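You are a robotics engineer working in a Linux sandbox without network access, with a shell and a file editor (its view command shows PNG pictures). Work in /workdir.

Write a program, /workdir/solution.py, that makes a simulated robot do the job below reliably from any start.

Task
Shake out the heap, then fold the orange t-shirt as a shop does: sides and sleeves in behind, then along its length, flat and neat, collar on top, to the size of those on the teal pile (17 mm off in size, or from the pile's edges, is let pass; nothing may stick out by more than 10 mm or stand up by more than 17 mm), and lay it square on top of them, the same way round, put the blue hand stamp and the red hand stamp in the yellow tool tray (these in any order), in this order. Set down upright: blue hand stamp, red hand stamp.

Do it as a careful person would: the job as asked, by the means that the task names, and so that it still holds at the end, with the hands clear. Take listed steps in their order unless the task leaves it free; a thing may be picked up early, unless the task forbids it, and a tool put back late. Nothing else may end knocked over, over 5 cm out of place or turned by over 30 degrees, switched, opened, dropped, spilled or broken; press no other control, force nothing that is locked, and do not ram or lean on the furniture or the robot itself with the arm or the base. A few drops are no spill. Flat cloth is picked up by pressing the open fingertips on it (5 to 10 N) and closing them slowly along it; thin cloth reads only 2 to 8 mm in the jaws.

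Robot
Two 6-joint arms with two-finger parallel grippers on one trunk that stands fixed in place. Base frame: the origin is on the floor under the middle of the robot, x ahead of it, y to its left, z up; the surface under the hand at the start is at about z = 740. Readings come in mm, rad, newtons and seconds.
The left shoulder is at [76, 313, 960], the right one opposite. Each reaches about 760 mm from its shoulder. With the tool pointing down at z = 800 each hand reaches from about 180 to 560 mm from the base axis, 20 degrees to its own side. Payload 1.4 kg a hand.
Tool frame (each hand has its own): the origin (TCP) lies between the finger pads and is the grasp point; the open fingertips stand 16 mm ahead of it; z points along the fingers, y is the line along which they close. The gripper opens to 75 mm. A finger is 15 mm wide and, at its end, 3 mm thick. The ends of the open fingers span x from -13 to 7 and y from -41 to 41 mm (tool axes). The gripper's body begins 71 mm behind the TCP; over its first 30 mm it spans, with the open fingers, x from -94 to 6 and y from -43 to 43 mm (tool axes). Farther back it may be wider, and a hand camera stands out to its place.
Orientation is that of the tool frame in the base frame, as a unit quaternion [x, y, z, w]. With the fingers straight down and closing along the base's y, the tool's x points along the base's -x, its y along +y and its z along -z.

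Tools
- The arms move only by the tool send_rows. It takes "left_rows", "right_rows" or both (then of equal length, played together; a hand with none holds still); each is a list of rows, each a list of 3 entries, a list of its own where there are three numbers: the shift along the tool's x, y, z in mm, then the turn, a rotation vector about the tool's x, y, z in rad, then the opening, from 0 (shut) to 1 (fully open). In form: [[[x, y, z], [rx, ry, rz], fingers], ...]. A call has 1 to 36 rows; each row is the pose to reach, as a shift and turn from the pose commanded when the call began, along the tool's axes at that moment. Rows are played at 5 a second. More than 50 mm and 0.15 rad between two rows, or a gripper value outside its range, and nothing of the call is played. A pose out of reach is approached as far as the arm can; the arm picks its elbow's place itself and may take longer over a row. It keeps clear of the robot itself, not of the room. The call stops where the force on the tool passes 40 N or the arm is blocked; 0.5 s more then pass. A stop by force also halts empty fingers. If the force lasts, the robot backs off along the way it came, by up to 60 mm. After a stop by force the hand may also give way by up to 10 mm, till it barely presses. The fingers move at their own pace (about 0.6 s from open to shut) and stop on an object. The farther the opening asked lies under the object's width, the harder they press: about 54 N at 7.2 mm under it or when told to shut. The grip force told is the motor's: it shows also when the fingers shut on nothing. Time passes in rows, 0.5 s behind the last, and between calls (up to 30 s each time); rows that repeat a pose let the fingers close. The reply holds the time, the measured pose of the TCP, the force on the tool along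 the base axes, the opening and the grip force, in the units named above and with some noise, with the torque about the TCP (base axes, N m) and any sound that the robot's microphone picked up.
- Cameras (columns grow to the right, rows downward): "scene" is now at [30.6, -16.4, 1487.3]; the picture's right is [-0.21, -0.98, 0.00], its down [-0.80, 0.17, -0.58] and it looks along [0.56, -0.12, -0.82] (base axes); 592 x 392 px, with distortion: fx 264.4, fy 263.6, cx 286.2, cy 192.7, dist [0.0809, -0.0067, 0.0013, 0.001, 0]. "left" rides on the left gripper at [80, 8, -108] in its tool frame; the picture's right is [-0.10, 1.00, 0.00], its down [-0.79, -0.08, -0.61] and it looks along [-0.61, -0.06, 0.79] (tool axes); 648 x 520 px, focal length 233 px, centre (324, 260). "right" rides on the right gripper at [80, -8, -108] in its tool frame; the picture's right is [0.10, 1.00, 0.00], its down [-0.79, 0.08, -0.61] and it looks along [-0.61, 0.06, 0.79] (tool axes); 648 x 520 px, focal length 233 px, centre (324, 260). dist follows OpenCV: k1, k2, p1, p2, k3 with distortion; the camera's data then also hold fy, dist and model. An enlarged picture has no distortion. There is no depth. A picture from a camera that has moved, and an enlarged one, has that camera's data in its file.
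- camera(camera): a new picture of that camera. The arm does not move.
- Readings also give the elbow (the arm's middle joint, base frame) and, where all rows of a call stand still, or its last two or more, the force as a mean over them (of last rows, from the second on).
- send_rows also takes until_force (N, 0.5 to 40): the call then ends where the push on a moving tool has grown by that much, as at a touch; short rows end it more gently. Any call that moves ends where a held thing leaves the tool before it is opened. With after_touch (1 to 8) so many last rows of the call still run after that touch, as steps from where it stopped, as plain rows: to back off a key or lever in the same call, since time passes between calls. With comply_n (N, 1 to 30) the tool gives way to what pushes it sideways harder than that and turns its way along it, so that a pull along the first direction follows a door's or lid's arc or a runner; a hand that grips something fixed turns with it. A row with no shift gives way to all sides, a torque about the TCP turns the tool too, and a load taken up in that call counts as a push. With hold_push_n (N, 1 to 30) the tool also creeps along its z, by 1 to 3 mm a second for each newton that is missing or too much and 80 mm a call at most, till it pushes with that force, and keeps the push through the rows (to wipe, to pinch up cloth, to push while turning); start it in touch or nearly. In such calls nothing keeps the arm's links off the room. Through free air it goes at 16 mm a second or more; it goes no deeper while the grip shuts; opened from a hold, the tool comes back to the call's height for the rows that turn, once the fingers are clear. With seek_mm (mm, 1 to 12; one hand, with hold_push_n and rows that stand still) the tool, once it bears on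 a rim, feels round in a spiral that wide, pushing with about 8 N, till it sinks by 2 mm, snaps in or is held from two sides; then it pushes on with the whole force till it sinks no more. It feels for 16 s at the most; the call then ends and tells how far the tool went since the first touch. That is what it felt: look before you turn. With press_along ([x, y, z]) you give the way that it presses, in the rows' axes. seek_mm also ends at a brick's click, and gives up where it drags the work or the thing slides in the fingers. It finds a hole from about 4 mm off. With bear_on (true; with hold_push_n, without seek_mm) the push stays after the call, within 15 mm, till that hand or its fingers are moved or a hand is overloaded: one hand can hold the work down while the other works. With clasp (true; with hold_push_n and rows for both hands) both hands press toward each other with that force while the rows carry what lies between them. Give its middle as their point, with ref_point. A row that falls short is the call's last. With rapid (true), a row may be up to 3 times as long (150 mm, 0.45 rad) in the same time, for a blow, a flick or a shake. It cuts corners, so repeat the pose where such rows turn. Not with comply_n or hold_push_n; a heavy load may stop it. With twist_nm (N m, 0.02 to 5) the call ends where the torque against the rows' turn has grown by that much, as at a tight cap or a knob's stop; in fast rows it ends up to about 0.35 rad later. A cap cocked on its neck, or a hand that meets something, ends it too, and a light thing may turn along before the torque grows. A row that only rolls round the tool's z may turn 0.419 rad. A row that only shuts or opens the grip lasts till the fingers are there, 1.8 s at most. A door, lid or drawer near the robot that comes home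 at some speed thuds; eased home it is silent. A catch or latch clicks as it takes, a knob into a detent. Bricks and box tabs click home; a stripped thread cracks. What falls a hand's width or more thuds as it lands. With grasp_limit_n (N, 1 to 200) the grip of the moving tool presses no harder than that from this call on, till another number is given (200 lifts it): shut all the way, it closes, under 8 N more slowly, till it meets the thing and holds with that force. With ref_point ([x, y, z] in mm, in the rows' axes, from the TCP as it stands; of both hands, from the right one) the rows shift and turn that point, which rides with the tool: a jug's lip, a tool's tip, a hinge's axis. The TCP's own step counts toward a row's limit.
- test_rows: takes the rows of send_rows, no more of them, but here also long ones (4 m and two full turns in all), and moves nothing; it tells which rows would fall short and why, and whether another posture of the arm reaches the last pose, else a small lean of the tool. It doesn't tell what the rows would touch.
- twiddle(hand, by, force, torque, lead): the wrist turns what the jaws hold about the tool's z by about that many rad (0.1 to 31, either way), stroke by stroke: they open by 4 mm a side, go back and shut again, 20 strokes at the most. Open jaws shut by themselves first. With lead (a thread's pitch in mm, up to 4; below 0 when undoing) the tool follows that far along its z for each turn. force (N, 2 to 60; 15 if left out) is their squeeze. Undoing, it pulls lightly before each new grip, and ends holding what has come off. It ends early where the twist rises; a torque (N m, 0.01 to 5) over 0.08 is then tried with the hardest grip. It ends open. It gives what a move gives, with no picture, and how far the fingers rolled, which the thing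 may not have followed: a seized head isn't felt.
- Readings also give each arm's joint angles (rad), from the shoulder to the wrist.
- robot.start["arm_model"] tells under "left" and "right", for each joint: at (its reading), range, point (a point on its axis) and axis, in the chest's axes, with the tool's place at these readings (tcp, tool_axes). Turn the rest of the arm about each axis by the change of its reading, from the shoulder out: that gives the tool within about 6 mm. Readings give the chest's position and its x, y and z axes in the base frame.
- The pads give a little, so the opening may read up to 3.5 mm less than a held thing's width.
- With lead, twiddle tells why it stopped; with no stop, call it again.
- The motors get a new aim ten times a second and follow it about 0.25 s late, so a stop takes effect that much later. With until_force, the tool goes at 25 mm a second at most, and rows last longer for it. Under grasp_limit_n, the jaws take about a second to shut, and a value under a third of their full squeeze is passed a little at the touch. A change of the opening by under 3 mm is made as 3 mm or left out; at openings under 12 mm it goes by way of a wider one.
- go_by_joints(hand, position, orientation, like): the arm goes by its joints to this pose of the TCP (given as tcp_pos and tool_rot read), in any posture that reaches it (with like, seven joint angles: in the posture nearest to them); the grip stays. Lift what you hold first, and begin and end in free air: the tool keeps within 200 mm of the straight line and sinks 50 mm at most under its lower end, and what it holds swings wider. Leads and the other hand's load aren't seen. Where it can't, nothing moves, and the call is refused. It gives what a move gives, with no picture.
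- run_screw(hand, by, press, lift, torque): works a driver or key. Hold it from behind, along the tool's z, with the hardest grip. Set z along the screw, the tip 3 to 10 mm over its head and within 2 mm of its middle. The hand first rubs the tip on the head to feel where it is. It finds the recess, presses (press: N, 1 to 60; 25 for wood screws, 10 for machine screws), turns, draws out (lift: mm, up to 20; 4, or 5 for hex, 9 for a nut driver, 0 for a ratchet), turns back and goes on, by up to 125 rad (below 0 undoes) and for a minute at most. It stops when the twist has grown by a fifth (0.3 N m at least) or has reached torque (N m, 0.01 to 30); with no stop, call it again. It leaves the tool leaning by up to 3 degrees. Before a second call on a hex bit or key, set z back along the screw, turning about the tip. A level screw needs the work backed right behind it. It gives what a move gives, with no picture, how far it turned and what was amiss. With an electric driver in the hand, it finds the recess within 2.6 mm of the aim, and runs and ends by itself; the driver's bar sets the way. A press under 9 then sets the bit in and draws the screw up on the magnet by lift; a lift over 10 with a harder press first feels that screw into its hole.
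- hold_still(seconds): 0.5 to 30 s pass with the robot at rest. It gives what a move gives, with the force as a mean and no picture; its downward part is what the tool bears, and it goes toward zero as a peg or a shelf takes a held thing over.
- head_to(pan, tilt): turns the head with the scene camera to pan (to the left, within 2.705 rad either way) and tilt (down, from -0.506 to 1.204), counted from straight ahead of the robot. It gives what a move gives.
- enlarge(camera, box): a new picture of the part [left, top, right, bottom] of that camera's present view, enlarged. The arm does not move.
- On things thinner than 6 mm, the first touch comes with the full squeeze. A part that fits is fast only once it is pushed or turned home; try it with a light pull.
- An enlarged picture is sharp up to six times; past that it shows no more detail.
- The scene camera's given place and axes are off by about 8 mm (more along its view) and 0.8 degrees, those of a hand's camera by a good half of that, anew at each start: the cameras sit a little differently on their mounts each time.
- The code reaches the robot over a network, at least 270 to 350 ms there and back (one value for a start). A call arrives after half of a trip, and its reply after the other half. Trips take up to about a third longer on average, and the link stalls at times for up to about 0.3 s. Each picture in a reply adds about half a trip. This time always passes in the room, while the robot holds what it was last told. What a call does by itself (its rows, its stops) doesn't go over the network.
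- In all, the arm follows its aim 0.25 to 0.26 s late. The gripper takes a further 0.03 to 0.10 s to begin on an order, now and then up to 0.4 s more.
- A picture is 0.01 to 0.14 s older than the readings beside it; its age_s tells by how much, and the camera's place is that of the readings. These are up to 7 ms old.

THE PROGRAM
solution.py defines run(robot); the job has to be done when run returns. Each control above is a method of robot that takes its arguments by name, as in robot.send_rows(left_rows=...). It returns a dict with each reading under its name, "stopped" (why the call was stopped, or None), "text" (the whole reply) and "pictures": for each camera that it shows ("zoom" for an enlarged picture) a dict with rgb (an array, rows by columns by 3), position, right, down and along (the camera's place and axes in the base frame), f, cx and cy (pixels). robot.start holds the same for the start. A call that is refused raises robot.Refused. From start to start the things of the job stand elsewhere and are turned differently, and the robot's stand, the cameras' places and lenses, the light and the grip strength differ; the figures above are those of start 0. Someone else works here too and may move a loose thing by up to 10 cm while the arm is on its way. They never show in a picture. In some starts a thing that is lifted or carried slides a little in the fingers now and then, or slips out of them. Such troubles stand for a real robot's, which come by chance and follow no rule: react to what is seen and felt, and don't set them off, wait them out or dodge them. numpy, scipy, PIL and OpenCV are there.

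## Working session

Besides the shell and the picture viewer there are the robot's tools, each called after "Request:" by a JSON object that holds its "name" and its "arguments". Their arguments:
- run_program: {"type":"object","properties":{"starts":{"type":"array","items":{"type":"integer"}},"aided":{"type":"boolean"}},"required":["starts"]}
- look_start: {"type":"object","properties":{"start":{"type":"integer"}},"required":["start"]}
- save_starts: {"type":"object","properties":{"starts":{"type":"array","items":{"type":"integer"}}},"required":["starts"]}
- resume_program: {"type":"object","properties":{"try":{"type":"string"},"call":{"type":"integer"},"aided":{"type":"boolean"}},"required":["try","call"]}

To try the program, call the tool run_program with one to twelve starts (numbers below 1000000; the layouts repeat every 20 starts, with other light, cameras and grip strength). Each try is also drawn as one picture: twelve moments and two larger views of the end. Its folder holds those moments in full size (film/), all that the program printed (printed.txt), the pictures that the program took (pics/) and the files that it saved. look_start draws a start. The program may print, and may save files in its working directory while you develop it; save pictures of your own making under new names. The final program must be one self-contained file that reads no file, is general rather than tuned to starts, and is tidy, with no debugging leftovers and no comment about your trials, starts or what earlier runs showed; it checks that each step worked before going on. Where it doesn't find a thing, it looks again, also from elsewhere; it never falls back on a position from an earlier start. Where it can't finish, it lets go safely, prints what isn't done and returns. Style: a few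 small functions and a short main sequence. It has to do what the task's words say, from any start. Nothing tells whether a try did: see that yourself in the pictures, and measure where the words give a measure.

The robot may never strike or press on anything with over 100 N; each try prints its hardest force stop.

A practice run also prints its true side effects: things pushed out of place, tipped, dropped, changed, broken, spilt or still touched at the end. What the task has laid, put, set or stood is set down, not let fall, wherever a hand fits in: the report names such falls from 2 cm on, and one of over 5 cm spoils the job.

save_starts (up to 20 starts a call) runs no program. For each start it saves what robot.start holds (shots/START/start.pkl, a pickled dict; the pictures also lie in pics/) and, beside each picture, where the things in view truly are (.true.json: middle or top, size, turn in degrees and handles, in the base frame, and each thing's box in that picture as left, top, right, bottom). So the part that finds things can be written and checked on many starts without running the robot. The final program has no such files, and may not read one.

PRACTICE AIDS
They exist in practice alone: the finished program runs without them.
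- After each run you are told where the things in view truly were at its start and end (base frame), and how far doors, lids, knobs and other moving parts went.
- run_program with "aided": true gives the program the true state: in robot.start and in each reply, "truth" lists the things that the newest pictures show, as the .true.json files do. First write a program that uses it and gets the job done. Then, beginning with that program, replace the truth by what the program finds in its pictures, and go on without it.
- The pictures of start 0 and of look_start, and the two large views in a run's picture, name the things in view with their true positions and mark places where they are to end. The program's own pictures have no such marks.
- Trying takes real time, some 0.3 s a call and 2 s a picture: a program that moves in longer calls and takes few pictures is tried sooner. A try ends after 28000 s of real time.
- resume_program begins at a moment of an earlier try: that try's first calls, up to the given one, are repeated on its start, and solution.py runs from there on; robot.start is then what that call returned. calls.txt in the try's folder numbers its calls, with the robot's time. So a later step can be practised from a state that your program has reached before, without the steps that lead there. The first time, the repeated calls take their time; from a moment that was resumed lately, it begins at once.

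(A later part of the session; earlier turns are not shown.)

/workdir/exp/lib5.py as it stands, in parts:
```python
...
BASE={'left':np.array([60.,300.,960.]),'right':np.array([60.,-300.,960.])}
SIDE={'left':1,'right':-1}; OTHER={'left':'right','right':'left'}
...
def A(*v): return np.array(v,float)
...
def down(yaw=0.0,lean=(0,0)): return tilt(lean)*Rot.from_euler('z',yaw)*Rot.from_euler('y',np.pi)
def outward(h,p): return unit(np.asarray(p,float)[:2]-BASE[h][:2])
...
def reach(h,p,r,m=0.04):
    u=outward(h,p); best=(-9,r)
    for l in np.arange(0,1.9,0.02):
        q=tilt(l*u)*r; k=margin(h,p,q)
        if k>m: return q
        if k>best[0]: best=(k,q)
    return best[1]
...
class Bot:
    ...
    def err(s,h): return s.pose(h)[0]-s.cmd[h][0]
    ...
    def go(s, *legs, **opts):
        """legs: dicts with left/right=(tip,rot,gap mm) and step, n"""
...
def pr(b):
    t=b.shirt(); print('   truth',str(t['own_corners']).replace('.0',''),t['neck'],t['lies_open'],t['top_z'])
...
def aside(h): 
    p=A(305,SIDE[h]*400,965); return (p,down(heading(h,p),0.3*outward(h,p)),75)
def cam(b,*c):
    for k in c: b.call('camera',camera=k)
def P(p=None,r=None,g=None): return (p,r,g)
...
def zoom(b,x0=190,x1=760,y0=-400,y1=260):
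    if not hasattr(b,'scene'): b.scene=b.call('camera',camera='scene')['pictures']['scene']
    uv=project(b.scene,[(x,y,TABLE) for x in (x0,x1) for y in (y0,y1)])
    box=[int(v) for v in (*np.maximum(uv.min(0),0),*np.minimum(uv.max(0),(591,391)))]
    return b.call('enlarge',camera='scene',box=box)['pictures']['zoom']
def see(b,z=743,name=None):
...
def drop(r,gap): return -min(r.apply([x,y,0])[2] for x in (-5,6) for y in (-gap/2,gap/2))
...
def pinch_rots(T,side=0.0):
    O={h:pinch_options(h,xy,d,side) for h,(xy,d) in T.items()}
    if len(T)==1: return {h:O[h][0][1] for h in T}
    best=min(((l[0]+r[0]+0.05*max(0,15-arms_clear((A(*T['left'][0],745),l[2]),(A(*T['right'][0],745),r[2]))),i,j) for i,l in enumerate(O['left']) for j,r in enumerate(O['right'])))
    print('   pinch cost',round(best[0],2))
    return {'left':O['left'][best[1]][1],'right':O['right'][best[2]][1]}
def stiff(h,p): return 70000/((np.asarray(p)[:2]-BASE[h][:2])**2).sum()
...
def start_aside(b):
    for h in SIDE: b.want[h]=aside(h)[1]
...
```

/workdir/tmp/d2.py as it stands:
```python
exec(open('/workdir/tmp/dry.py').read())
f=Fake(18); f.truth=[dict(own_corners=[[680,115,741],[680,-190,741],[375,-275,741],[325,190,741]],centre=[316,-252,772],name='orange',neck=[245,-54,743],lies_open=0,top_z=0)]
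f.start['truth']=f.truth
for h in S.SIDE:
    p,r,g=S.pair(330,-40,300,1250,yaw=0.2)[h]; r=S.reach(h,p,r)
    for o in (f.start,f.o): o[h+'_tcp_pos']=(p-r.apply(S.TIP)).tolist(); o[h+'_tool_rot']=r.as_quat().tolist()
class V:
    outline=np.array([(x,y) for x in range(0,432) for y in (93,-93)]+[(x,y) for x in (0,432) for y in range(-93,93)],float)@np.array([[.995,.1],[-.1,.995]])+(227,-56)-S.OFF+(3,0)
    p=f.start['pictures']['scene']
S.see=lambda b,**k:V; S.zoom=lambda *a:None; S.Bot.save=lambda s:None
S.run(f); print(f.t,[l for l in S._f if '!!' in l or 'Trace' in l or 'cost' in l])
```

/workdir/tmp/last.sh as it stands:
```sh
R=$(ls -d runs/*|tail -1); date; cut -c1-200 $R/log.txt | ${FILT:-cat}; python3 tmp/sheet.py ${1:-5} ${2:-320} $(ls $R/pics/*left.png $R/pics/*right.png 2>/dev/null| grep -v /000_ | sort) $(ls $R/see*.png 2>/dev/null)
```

View /workdir/tmp/o.png

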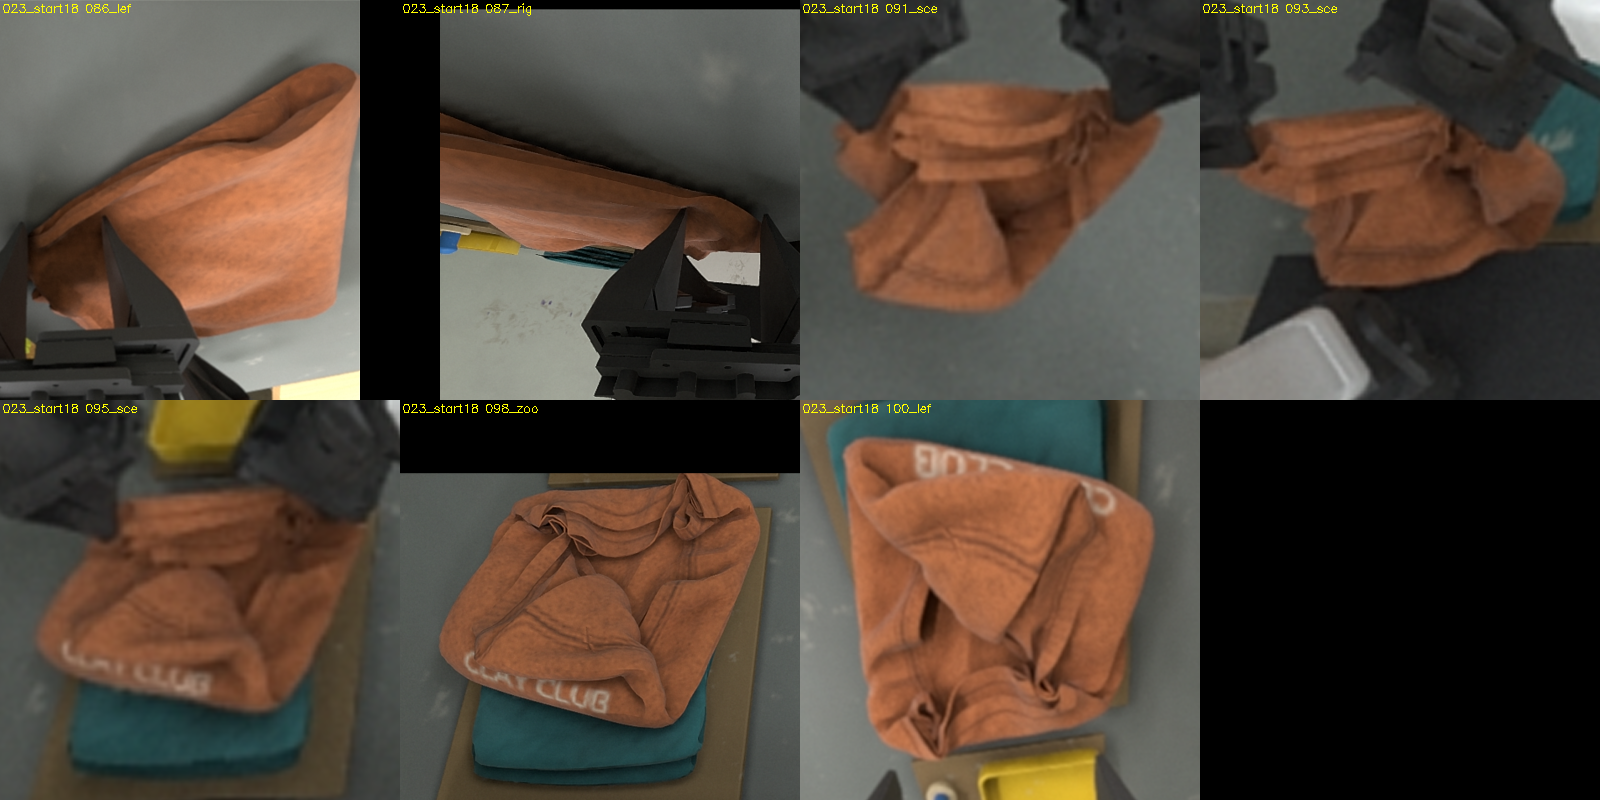

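```bash
cd /workdir; grep -n enlarge runs/021_start18/calls.txt | tail -3; cat >> exp/lib5.py <<'EOF'
def grab(b,T,gap=36,z=741,dbg=False,side=0.0,force=5.0,lift=45,R=None):
    R=R or pinch_rots(T,side)
    Z={h:z+drop(reach(h,A(*T[h][0],z),R[h]),gap) for h in T}
    b.go({h:P(A(*T[h][0],Z[h]+110),R[h],gap) for h in T},{h:P(A(*T[h][0],Z[h]+22)) for h in T},{'n':1})
    if dbg: cam(b,*T)
    E={h:b.err(h)[:2]*0.8+outward(h,T[h][0])*(2+0.075*max(0,np.linalg.norm(T[h][0]-BASE[h][:2])-480)) for h in T}
    b.go({**{h:P(A(*(T[h][0]-E[h]),Z[h]-min(28,2+force/stiff(h,T[h][0])))) for h in T},'n':2},{'n':2})
    for k in range(2):
        F={h:b.last.get(h+'_mean force',b.last[h+'_wrist_force'])[2] for h in T}
        more={h:P(b.cmd[h][0]-[0,0,min(12,(force-F[h])/stiff(h,T[h][0]))]) for h in T if F[h]<force-1.8}
        if not more: break
        b.go(more,{'n':2})
    if dbg: cam(b,*T)
    b.go({h:P(g=0) for h in T},{'n':1})
    if dbg: cam(b,*T)
    if lift: b.go({**{h:P(A(*T[h][0],Z[h]+lift)) for h in T},'n':2})
    return R
EOF
cat exp/lib5.py > solution.py; cat >> solution.py <<'EOF'
def main(b):
    start_aside(b); tn=0.09; HO={'left':A(0,-8),'right':A(0,0)}; O=A(229,-52); e=A(np.cos(tn),np.sin(tn)); n=A(-e[1],e[0])
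    S0={'left':(429,80),'right':(428,-65)}
    T={h:(O+u*e+w*n+HO[h],SIDE[h]*n+0.5*e) for h,(u,w) in S0.items()}
    Q=grab(b,T,gap=36,lift=0,z=742,side=0.1,dbg=True)
    legs=[]; m=4; hw=72
    for u,z,k in ((.02,780,.1),(.12,820,.4),(.3,840,.7),(.5,835,1),(.7,810,1),(.87,785,1),(1,764,1)):
        legs.append({h:P(A(*(T[h][0]+(O+36*e+m*n+SIDE[h]*hw*n+HO[h]-T[h][0])*u+SIDE[h]*n*(4+14*k)),z),down(tn-SIDE[h]*(0.45+0.75*k),(0.3-0.2*u,-0.4*k*SIDE[h]))) for h in SIDE})
    b.go(*legs[:4],{'n':1}); zoom(b); cam(b,'left')
    b.go(*legs[4:],{'n':1}); cam(b,'left','right')
    b.go({h:P(g=28) for h in SIDE},{**{h:P(b.cmd[h][0]+[-12,0,10]) for h in SIDE},'n':3},{h:P(b.cmd[h][0]+[-5,SIDE[h]*16,120]) for h in SIDE},{h:aside(h) for h in SIDE}); v=see(b,z=755)
EOF
python3 tmp/d2.py
```

```text
36:36 79.0 s enlarge
49:49 118.3 s enlarge
57:57 138.5 s enlarge
17.8 ['   pinch cost 0.15']
```

Request:
{"name": "resume_program", "arguments": {"try": "021_start18", "call": 49, "aided": true}}

```text
start 18: the program ran to its end; ended at 145 s after 19 calls; force stops 0; side effects: none; picture: runs/024_start18/film.png
truly, at the start (base frame, mm): orange t-shirt middle [334.0, -258.0, 772.0], its own corners (two of the hem, then the upper outer ends) [[330.0, -179.0, 741.0], [338.0, -251.0, 741.0], [236.0, -307.0, 741.0], [411.0, -203.0, 741.0]], the middle of its top edge [312.0, -342.0, 745.0], 21% lying open; blue hand stamp middle [531.0, 231.0, 771.0], turned -87.0 degrees; tray top [576.0, 347.0, 753.0], turned -87.0 degrees; red hand stamp middle [621.0, 235.0, 771.0], turned -87.0 degrees; folded teal t-shirt middle [324.0, 314.0, 780.0], turned -87.0 degrees; folded teal t-shirt middle [318.0, 319.0, 759.0], turned -89.0 degrees; shirt pile ware board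 middle [321.0, 317.0, 744.0], turned -88.0 degrees; yellow tool tray middle [576.0, 347.0, 764.0], turned -87.0 degrees; class ware board middle [577.0, 314.0, 744.0], turned -87.0 degrees
truly, at the end (base frame, mm): orange t-shirt middle [341.0, -47.0, 753.0], its own corners (two of the hem, then the upper outer ends) [[249.0, -12.0, 776.0], [245.0, -82.0, 746.0], [328.0, -6.0, 756.0], [345.0, -77.0, 747.0]], the middle of its top edge [244.0, -43.0, 745.0], 26% lying open; blue hand stamp middle [531.0, 231.0, 771.0], turned -87.0 degrees; tray top [576.0, 347.0, 753.0], turned -87.0 degrees; red hand stamp middle [621.0, 235.0, 771.0], turned -87.0 degrees; folded teal t-shirt middle [324.0, 314.0, 780.0], turned -87.0 degrees; folded teal t-shirt middle [318.0, 319.0, 759.0], turned -89.0 degrees; shirt pile ware board middle [321.0, 317.0, 744.0], turned -88.0 degrees; yellow tool tray middle [576.0, 347.0, 764.0], turned -87.0 degrees; class ware board middle [577.0, 314.0, 744.0], turned -87.0 degrees
```

```bash
cd /workdir; cat > tmp/hc.py <<'EOF'
"""hc.py SIZE files: hand pictures cropped round the fingertips, others round the cloth -> tmp/o.png"""
import sys,cv2,numpy as np
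out=[];S=int(sys.argv[1])
for f in sys.argv[2:]:
    im=cv2.imread(f)
    if f.endswith(('left.png','right.png')): x,y,w,h=(200 if 'left' in f else 220),90,240,240; s=260
    else:
        b,g,r=[im[...,i].astype(float)+4 for i in range(3)]
        m=((np.log(r/g)>0.3)&(np.log(r/g)>np.log(g/b))&(np.log(r/g)<0.9)&(r>50)).astype(np.uint8)
        n,lab,st,_=cv2.connectedComponentsWithStats(cv2.morphologyEx(m,cv2.MORPH_OPEN,np.ones((3,3))))
        x,y,w,h=st[1+st[1:,4].argmax(),:4] if n>1 else (0,0,*im.shape[1::-1]); s=max(w,h)*1.25
    M=np.array([[S/s,0,S/2-(x+w/2)*S/s],[0,S/s,S/2-(y+h/2)*S/s]])
    c=cv2.warpAffine(im,M,(S,S),flags=cv2.INTER_CUBIC); cv2.putText(c,f.split('/')[1][:13]+' '+f.split('/')[-1][:7],(2,12),0,.4,(0,255,255),1); out.append(c)
k=max(1,1600//S)
while len(out)>k and len(out)%k: out.append(out[0]*0)
cv2.imwrite('tmp/o.png',np.vstack([np.hstack(out[i:i+k]) for i in range(0,len(out),k)]))
EOF
R=$(ls -d runs/*|tail -1); grep -v -e send_rows $R/log.txt | cut -c1-300; python3 tmp/hc.py 266 $(ls $R/pics/*.png | tail -11); tail -1 $R/calls.txt
```

```text
   pinch cost 0.15
    left cmd [649.  58. 769.] z [ 0.5 -0.3 -0.8] err [ 4.2  2.8 16.8] F [-0.6  0.6  0.9] gap 35.8 0.0
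    right cmd [661. -78. 769.] z [ 0.5  0.4 -0.8] err [-4.8  2.7  5.1] F [-2.1 -0.4 -0.3] gap 35.6 0.0
    left cmd [633.  61. 719.] z [ 0.4 -0.3 -0.9] err [19.8 -2.7 36.8] F [-2.4  0.9  1.3] gap 35.8 0.2
    right cmd [652. -85. 719.] z [ 0.5  0.4 -0.8] err [ 6.2  9.5 28.2] F [-4.6 -1.4  4.1] gap 35.6 1.0
    left cmd [633.  61. 707.] z [ 0.4 -0.3 -0.9] err [22.3 -4.  43.7] F [ 0.1 -0.3  4.7] gap 35.8 0.1
    left cmd [633.  61. 707.] z [ 0.4 -0.3 -0.9] err [24.7 -8.6 44.6] F [ 1.4 -0.6  5.7] gap 2.0 56.4
    right cmd [652. -85. 719.] z [ 0.5  0.4 -0.8] err [ 7.1 12.6 29.1] F [-0.8 -0.4  4. ] gap 2.8 55.3
    left cmd [452.  57. 835.] z [ 0.2 -0.4 -0.9] err [ 6.8 -8.4  9.9] F [ 4.3 -4.5 -0.5] gap 2.0 56.3
    right cmd [ 468. -115.  835.] z [ 0.2  0.4 -0.9] err [ 1.  15.1 -0.7] F [ 0.1  2.6 -0.1] gap 2.8 55.9
    left cmd [256.  37. 764.] z [ 0.1 -0.4 -0.9] err [12.4 -9.1  8.5] F [ 2.1 -3.2 -0.5] gap 2.0 56.2
    right cmd [ 273. -134.  764.] z [ 0.1  0.4 -0.9] err [ 2.  17.3  4.9] F [ 2.2  2.  -0.4] gap 2.8 55.5
    left cmd [305. 400. 965.] z [ 0.3  0.1 -1. ] err [ 8.1 -1.1  7.9] F [ 0.5 -0.9 -0.2] gap 74.8 0.0
    right cmd [ 305. -400.  965.] z [ 0.3 -0.1 -1. ] err [-2.2  5.7  0.8] F [-0.1  1.6 -0.4] gap 75.0 0.1
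   area 39196
   truth [[249, -12, 776], [245, -82, 746], [328, -6, 756], [345, -77, 747]] [244.0, -43.0, 745.0] 0.26 782.0
68 144.7 s enlarge
```

View /workdir/tmp/o.png

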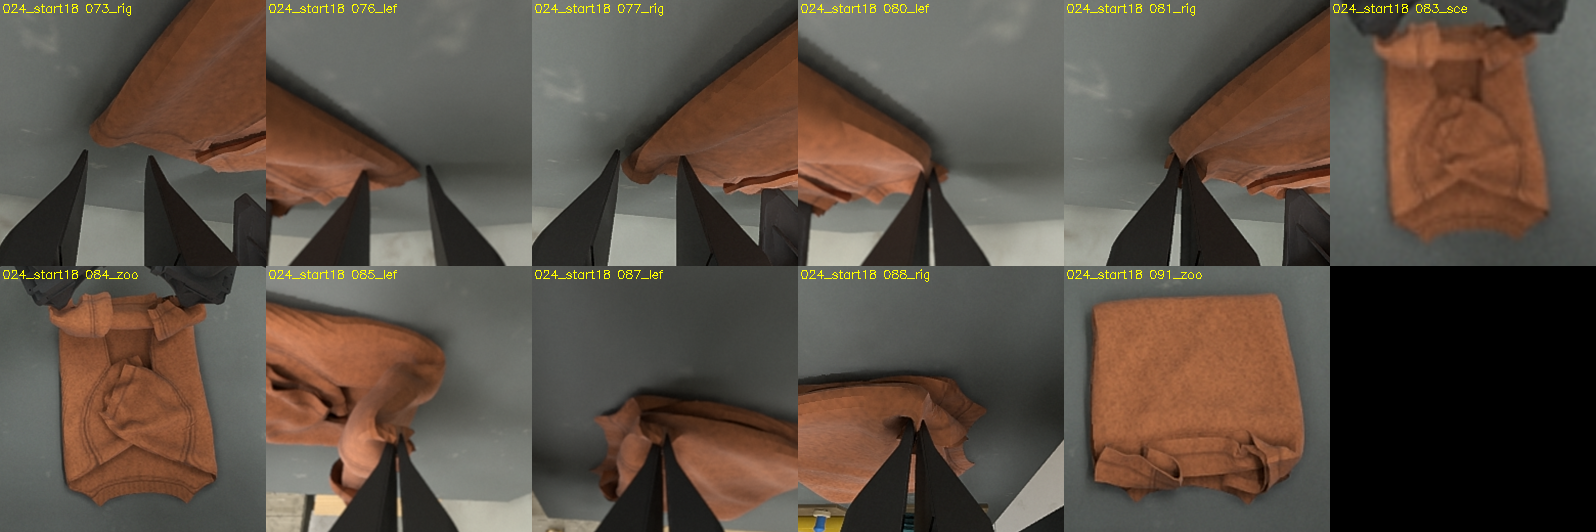

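```bash
cd /workdir; cat exp/lib5.py > solution.py; cat >> solution.py <<'EOF'
def main(b):
    start_aside(b); tn=0.09; HO={'left':A(0,-8),'right':A(0,0)}; O=A(229,-52); e=A(np.cos(tn),np.sin(tn)); n=A(-e[1],e[0])
    S0={'left':(425,80),'right':(424,-65)}
    T={h:(O+u*e+w*n+HO[h],SIDE[h]*n+1.0*e) for h,(u,w) in S0.items()}
    Q=grab(b,T,gap=40,lift=0,z=742,side=0.08,dbg=True)
    legs=[]; m=4; hw=72
    def rot(h,k,l): y=tn-SIDE[h]*(0.78+1.55*k); return down(y,l*A(np.cos(y),np.sin(y)))
    for u,z,k in ((.02,785,.1),(.12,840,.25),(.3,875,.45),(.5,870,.6),(.7,830,.8),(.87,785,.95),(1,764,1)):
        legs.append({h:P(A(*(T[h][0]+(O+38*e+m*n+SIDE[h]*hw*n+HO[h]-T[h][0])*u+SIDE[h]*n*(4+14*min(1,2*k))),z),rot(h,k,0.5)) for h in SIDE})
    b.go(*legs[:4],{'n':1}); zoom(b)
    b.go(*legs[4:],{'n':1}); cam(b,'left','right')
    b.go({h:P(g=28) for h in SIDE},{**{h:P(b.cmd[h][0]+[-14,SIDE[h]*6,8]) for h in SIDE},'n':3},{h:P(b.cmd[h][0]+[-5,SIDE[h]*26,130]) for h in SIDE},{h:aside(h) for h in SIDE}); v=see(b,z=755)
EOF
python3 tmp/d2.py
```

```text
call 4 right row 1 [644. -83. 719.] plate 356 cam z 761 margin 0.11
call 4 right row 2 [644. -83. 719.] plate 356 cam z 761 margin 0.11
call 4 right row 3 [644. -83. 719.] plate 356 cam z 761 margin 0.11
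call 7 right row 0 [644. -83. 719.] plate 356 cam z 761 margin 0.11
call 7 right row 1 [644. -83. 719.] plate 356 cam z 761 margin 0.11
call 14 right row 6 [ 270. -160.  894.] plate 96 cam z 964 margin -0.01
19.6 ['   pinch cost 0.46']
```

```bash
cd /workdir; sed -i 's/{h:P(b.cmd\[h\]\[0\]+\[-5,SIDE\[h\]\*26,130\]) for h in SIDE}/{h:P(b.cmd[h][0]+[0,SIDE[h]*8,60]) for h in SIDE},{h:P(b.cmd[h][0]+[20,SIDE[h]*26,150],rot(h,0.5,0.4)) for h in SIDE}/' solution.py; python3 tmp/d2.py | tail -2
```

```text
call 7 right row 1 [644. -83. 719.] plate 356 cam z 761 margin 0.11
19.6 ['   pinch cost 0.46']
```

Request:
{"name": "resume_program", "arguments": {"try": "021_start18", "call": 49, "aided": true}}

```text
start 18: the program ran to its end; ended at 146 s after 18 calls; force stops 0; side effects: none; picture: runs/025_start18/film.png
truly, at the start (base frame, mm): orange t-shirt middle [334.0, -258.0, 772.0], its own corners (two of the hem, then the upper outer ends) [[330.0, -179.0, 741.0], [338.0, -251.0, 741.0], [236.0, -307.0, 741.0], [411.0, -203.0, 741.0]], the middle of its top edge [312.0, -342.0, 745.0], 21% lying open; blue hand stamp middle [531.0, 231.0, 771.0], turned -87.0 degrees; tray top [576.0, 347.0, 753.0], turned -87.0 degrees; red hand stamp middle [621.0, 235.0, 771.0], turned -87.0 degrees; folded teal t-shirt middle [324.0, 314.0, 780.0], turned -87.0 degrees; folded teal t-shirt middle [318.0, 319.0, 759.0], turned -89.0 degrees; shirt pile ware board middle [321.0, 317.0, 744.0], turned -88.0 degrees; yellow tool tray middle [576.0, 347.0, 764.0], turned -87.0 degrees; class ware board middle [577.0, 314.0, 744.0], turned -87.0 degrees
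truly, at the end (base frame, mm): orange t-shirt middle [346.0, -49.0, 754.0], its own corners (two of the hem, then the upper outer ends) [[283.0, -3.0, 753.0], [289.0, -119.0, 749.0], [318.0, -9.0, 757.0], [335.0, -81.0, 747.0]], the middle of its top edge [232.0, -47.0, 744.0], 29% lying open; blue hand stamp middle [531.0, 231.0, 771.0], turned -87.0 degrees; tray top [576.0, 347.0, 753.0], turned -87.0 degrees; red hand stamp middle [621.0, 235.0, 771.0], turned -87.0 degrees; folded teal t-shirt middle [324.0, 314.0, 780.0], turned -87.0 degrees; folded teal t-shirt middle [318.0, 319.0, 759.0], turned -89.0 degrees; shirt pile ware board middle [321.0, 317.0, 744.0], turned -88.0 degrees; yellow tool tray middle [576.0, 347.0, 764.0], turned -87.0 degrees; class ware board middle [577.0, 314.0, 744.0], turned -87.0 degrees
```

```bash
cd /workdir; R=$(ls -d runs/*|tail -1); grep -v -e send_rows $R/log.txt | cut -c1-300; python3 tmp/hc.py 320 $(ls $R/pics/*.png | tail -10); tail -1 $R/calls.txt
```

```text
   pinch cost 0.46
    left cmd [645.  58. 768.] z [ 0.4 -0.4 -0.8] err [ 7.4  3.5 28.6] F [0.8 0.3 1.3] gap 39.8 0.0
    right cmd [657. -79. 769.] z [ 0.4  0.5 -0.8] err [-0.4  0.5 13.2] F [-0.7  0.1  0.1] gap 39.6 0.0
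    left cmd [627.  60. 718.] z [ 0.4 -0.4 -0.8] err [18.6 -1.  36.8] F [-2.2  0.9  1.3] gap 39.8 0.2
    right cmd [645. -84. 719.] z [ 0.4  0.5 -0.8] err [11.2  7.9 28.5] F [ 2.  -0.   4.6] gap 39.6 0.9
    left cmd [627.  60. 706.] z [ 0.4 -0.4 -0.8] err [20.8 -2.2 45.4] F [ 0.1 -0.1  4.6] gap 39.8 0.1
    left cmd [627.  60. 706.] z [ 0.4 -0.4 -0.8] err [19.3 -5.2 45.1] F [-2.6  1.1  4.7] gap 2.0 56.0
    right cmd [645. -84. 719.] z [ 0.4  0.5 -0.8] err [11.  11.5 29. ] F [ 1.3 -0.   4.5] gap 2.8 56.3
    left cmd [451.  56. 870.] z [-0.  -0.5 -0.9] err [ 5.  -4.1  7.6] F [ 2.7 -2.9 -0.3] gap 1.8 56.0
    right cmd [ 467. -115.  870.] z [-0.1  0.5 -0.9] err [-1.9  9.4 -0.9] F [ 2.2  1.9 -1. ] gap 2.8 56.3
    left cmd [258.  37. 764.] z [-0.3 -0.4 -0.9] err [10.  -2.1  4.3] F [ 1.4 -2.4 -0.2] gap 1.8 56.6
    right cmd [ 275. -134.  764.] z [-0.4  0.3 -0.9] err [0.8 9.9 2. ] F [ 1.9  1.  -0.5] gap 2.8 55.9
    left cmd [305. 400. 965.] z [ 0.3  0.1 -1. ] err [8.  0.6 5.9] F [-2.5 -1.1 -1. ] gap 74.8 0.1
    right cmd [ 305. -400.  965.] z [ 0.3 -0.1 -1. ] err [0.4 5.4 1.7] F [-1.1  2.3 -1.7] gap 75.0 0.0
   area 43108
   truth [[283, -3, 753], [289, -119, 749], [318, -9, 757], [335, -81, 747]] [232.0, -47.0, 744.0] 0.29 792.0
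67 145.2 s enlarge
```

View /workdir/tmp/o.png

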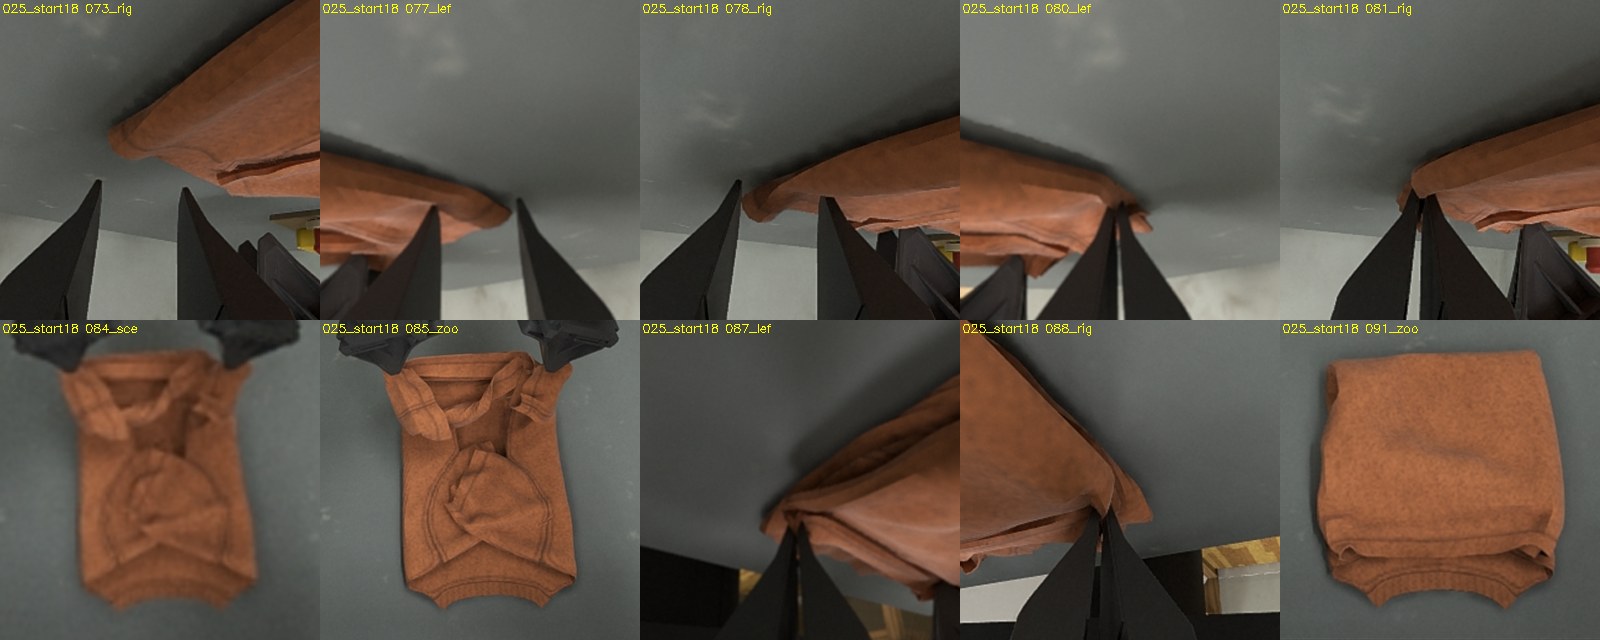

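```bash
cd /workdir; cat exp/lib5.py > solution.py; cat >> solution.py <<'EOF'
def main(b):
    start_aside(b); tn=0.09; HO={'left':A(0,-8),'right':A(0,0)}; O=A(229,-52); e=A(np.cos(tn),np.sin(tn)); n=A(-e[1],e[0])
    S0={'left':(421,73),'right':(420,-58)}
    T={h:(O+u*e+w*n+HO[h],SIDE[h]*n+0.9*e) for h,(u,w) in S0.items()}
    Q=grab(b,T,gap=54,lift=0,z=742,side=0.08,dbg=True)
    legs=[]; m=4; hw=65
    def rot(h,k,l): y=tn-SIDE[h]*(0.75+1.55*k); return down(y,l*A(np.cos(y),np.sin(y)))
    for u,z,k in ((.03,780,0),(.15,810,0),(.5,815,0),(.72,800,0),(.85,790,.5),(.95,780,.9),(1,768,1)):
        legs.append({h:P(A(*(T[h][0]+(O+14*e+m*n+SIDE[h]*hw*n+HO[h]-T[h][0])*u+SIDE[h]*n*(8+10*min(1,2*k))),z),rot(h,k,0.55)) for h in SIDE})
    b.go(*legs[:4],{'n':1}); zoom(b); pr(b)
    b.go(*legs[4:],{'n':1}); cam(b,'left','right')
    b.go({h:P(g=28) for h in SIDE},{**{h:P(b.cmd[h][0]+[-12,SIDE[h]*6,8]) for h in SIDE},'n':3},{h:P(b.cmd[h][0]+[0,SIDE[h]*8,60]) for h in SIDE},{h:P(b.cmd[h][0]+[30,SIDE[h]*26,160],rot(h,0.5,0.4)) for h in SIDE},{h:aside(h) for h in SIDE}); v=see(b,z=755)
EOF
python3 tmp/d2.py
```

```text
call 4 right row 1 [640. -77. 720.] plate 357 cam z 762 margin 0.11
call 4 right row 2 [640. -77. 720.] plate 357 cam z 762 margin 0.11
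call 4 right row 3 [640. -77. 720.] plate 357 cam z 762 margin 0.11
call 7 right row 0 [640. -77. 720.] plate 357 cam z 762 margin 0.11
call 7 right row 1 [640. -77. 720.] plate 357 cam z 762 margin 0.11
20.8 ['   pinch cost 0.36']
```

Request:
{"name": "resume_program", "arguments": {"try": "021_start18", "call": 49, "aided": true}}

```text
start 18: the program ran to its end; ended at 152 s after 18 calls; force stops 0; side effects: none; picture: runs/026_start18/film.png
truly, at the start (base frame, mm): orange t-shirt middle [334.0, -258.0, 772.0], its own corners (two of the hem, then the upper outer ends) [[330.0, -179.0, 741.0], [338.0, -251.0, 741.0], [236.0, -307.0, 741.0], [411.0, -203.0, 741.0]], the middle of its top edge [312.0, -342.0, 745.0], 21% lying open; blue hand stamp middle [531.0, 231.0, 771.0], turned -87.0 degrees; tray top [576.0, 347.0, 753.0], turned -87.0 degrees; red hand stamp middle [621.0, 235.0, 771.0], turned -87.0 degrees; folded teal t-shirt middle [324.0, 314.0, 780.0], turned -87.0 degrees; folded teal t-shirt middle [318.0, 319.0, 759.0], turned -89.0 degrees; shirt pile ware board middle [321.0, 317.0, 744.0], turned -88.0 degrees; yellow tool tray middle [576.0, 347.0, 764.0], turned -87.0 degrees; class ware board middle [577.0, 314.0, 744.0], turned -87.0 degrees
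truly, at the end (base frame, mm): orange t-shirt middle [350.0, -42.0, 752.0], its own corners (two of the hem, then the upper outer ends) [[218.0, 16.0, 750.0], [241.0, -98.0, 744.0], [340.0, -2.0, 757.0], [361.0, -74.0, 747.0]], the middle of its top edge [259.0, -42.0, 743.0], 29% lying open; blue hand stamp middle [531.0, 231.0, 771.0], turned -87.0 degrees; tray top [576.0, 347.0, 753.0], turned -87.0 degrees; red hand stamp middle [621.0, 235.0, 771.0], turned -87.0 degrees; folded teal t-shirt middle [324.0, 314.0, 780.0], turned -87.0 degrees; folded teal t-shirt middle [318.0, 319.0, 759.0], turned -89.0 degrees; shirt pile ware board middle [321.0, 317.0, 744.0], turned -88.0 degrees; yellow tool tray middle [576.0, 347.0, 764.0], turned -87.0 degrees; class ware board middle [577.0, 314.0, 744.0], turned -87.0 degrees
```

```bash
cd /workdir; R=$(ls -d runs/*|tail -1); grep -v -e send_rows $R/log.txt | cut -c1-300 | tail -12; python3 tmp/hc.py 320 $(ls $R/pics/*.png | tail -9); tail -1 $R/calls.txt
```

```text
    left cmd [627.  52. 707.] z [ 0.4 -0.4 -0.8] err [23.8 -4.7 44.3] F [ 2.7 -0.4  6.3] gap 53.8 0.1
    left cmd [627.  52. 707.] z [ 0.4 -0.4 -0.8] err [23.9 -8.7 44.9] F [-0.9  0.1  4.6] gap 3.6 56.0
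    right cmd [640. -77. 720.] z [ 0.4  0.5 -0.8] err [ 9.6 11.5 28.5] F [ 0.3 -0.2  3.8] gap 3.4 56.3
    left cmd [349.  29. 800.] z [ 0.4 -0.3 -0.9] err [ 6.2 -6.2  9.3] F [ 2.8 -2.9 -0.5] gap 3.6 55.8
    right cmd [ 362. -108.  800.] z [ 0.3  0.4 -0.9] err [-1.3 11.6  3.9] F [ 1.7  2.  -0.9] gap 3.4 55.6
   truth [[374, -6, 798], [367, -53, 806], [349, -3, 761], [366, -73, 747]] [262.0, -44.0, 742.0] 0.27 821.0
    left cmd [235.  28. 768.] z [-0.3 -0.4 -0.9] err [16.7 -9.6 14.2] F [ 1.2 -2.3  0. ] gap 3.4 56.2
    right cmd [ 250. -129.  768.] z [-0.4  0.4 -0.9] err [ 5.1 16.7  7.6] F [1.2 1.1 0.6] gap 3.2 55.5
    left cmd [305. 400. 965.] z [ 0.3  0.1 -1. ] err [8.6 0.2 5.6] F [-1.9 -1.5 -1.9] gap 75.0 0.0
    right cmd [ 305. -400.  965.] z [ 0.3 -0.1 -1. ] err [ 0.2  6.  -0.4] F [-1.2  2.  -0.9] gap 75.0 0.1
   area 44680
   truth [[218, 16, 750], [241, -98, 744], [340, -2, 757], [361, -74, 747]] [259.0, -42.0, 743.0] 0.29 778.0
67 151.5 s enlarge
```

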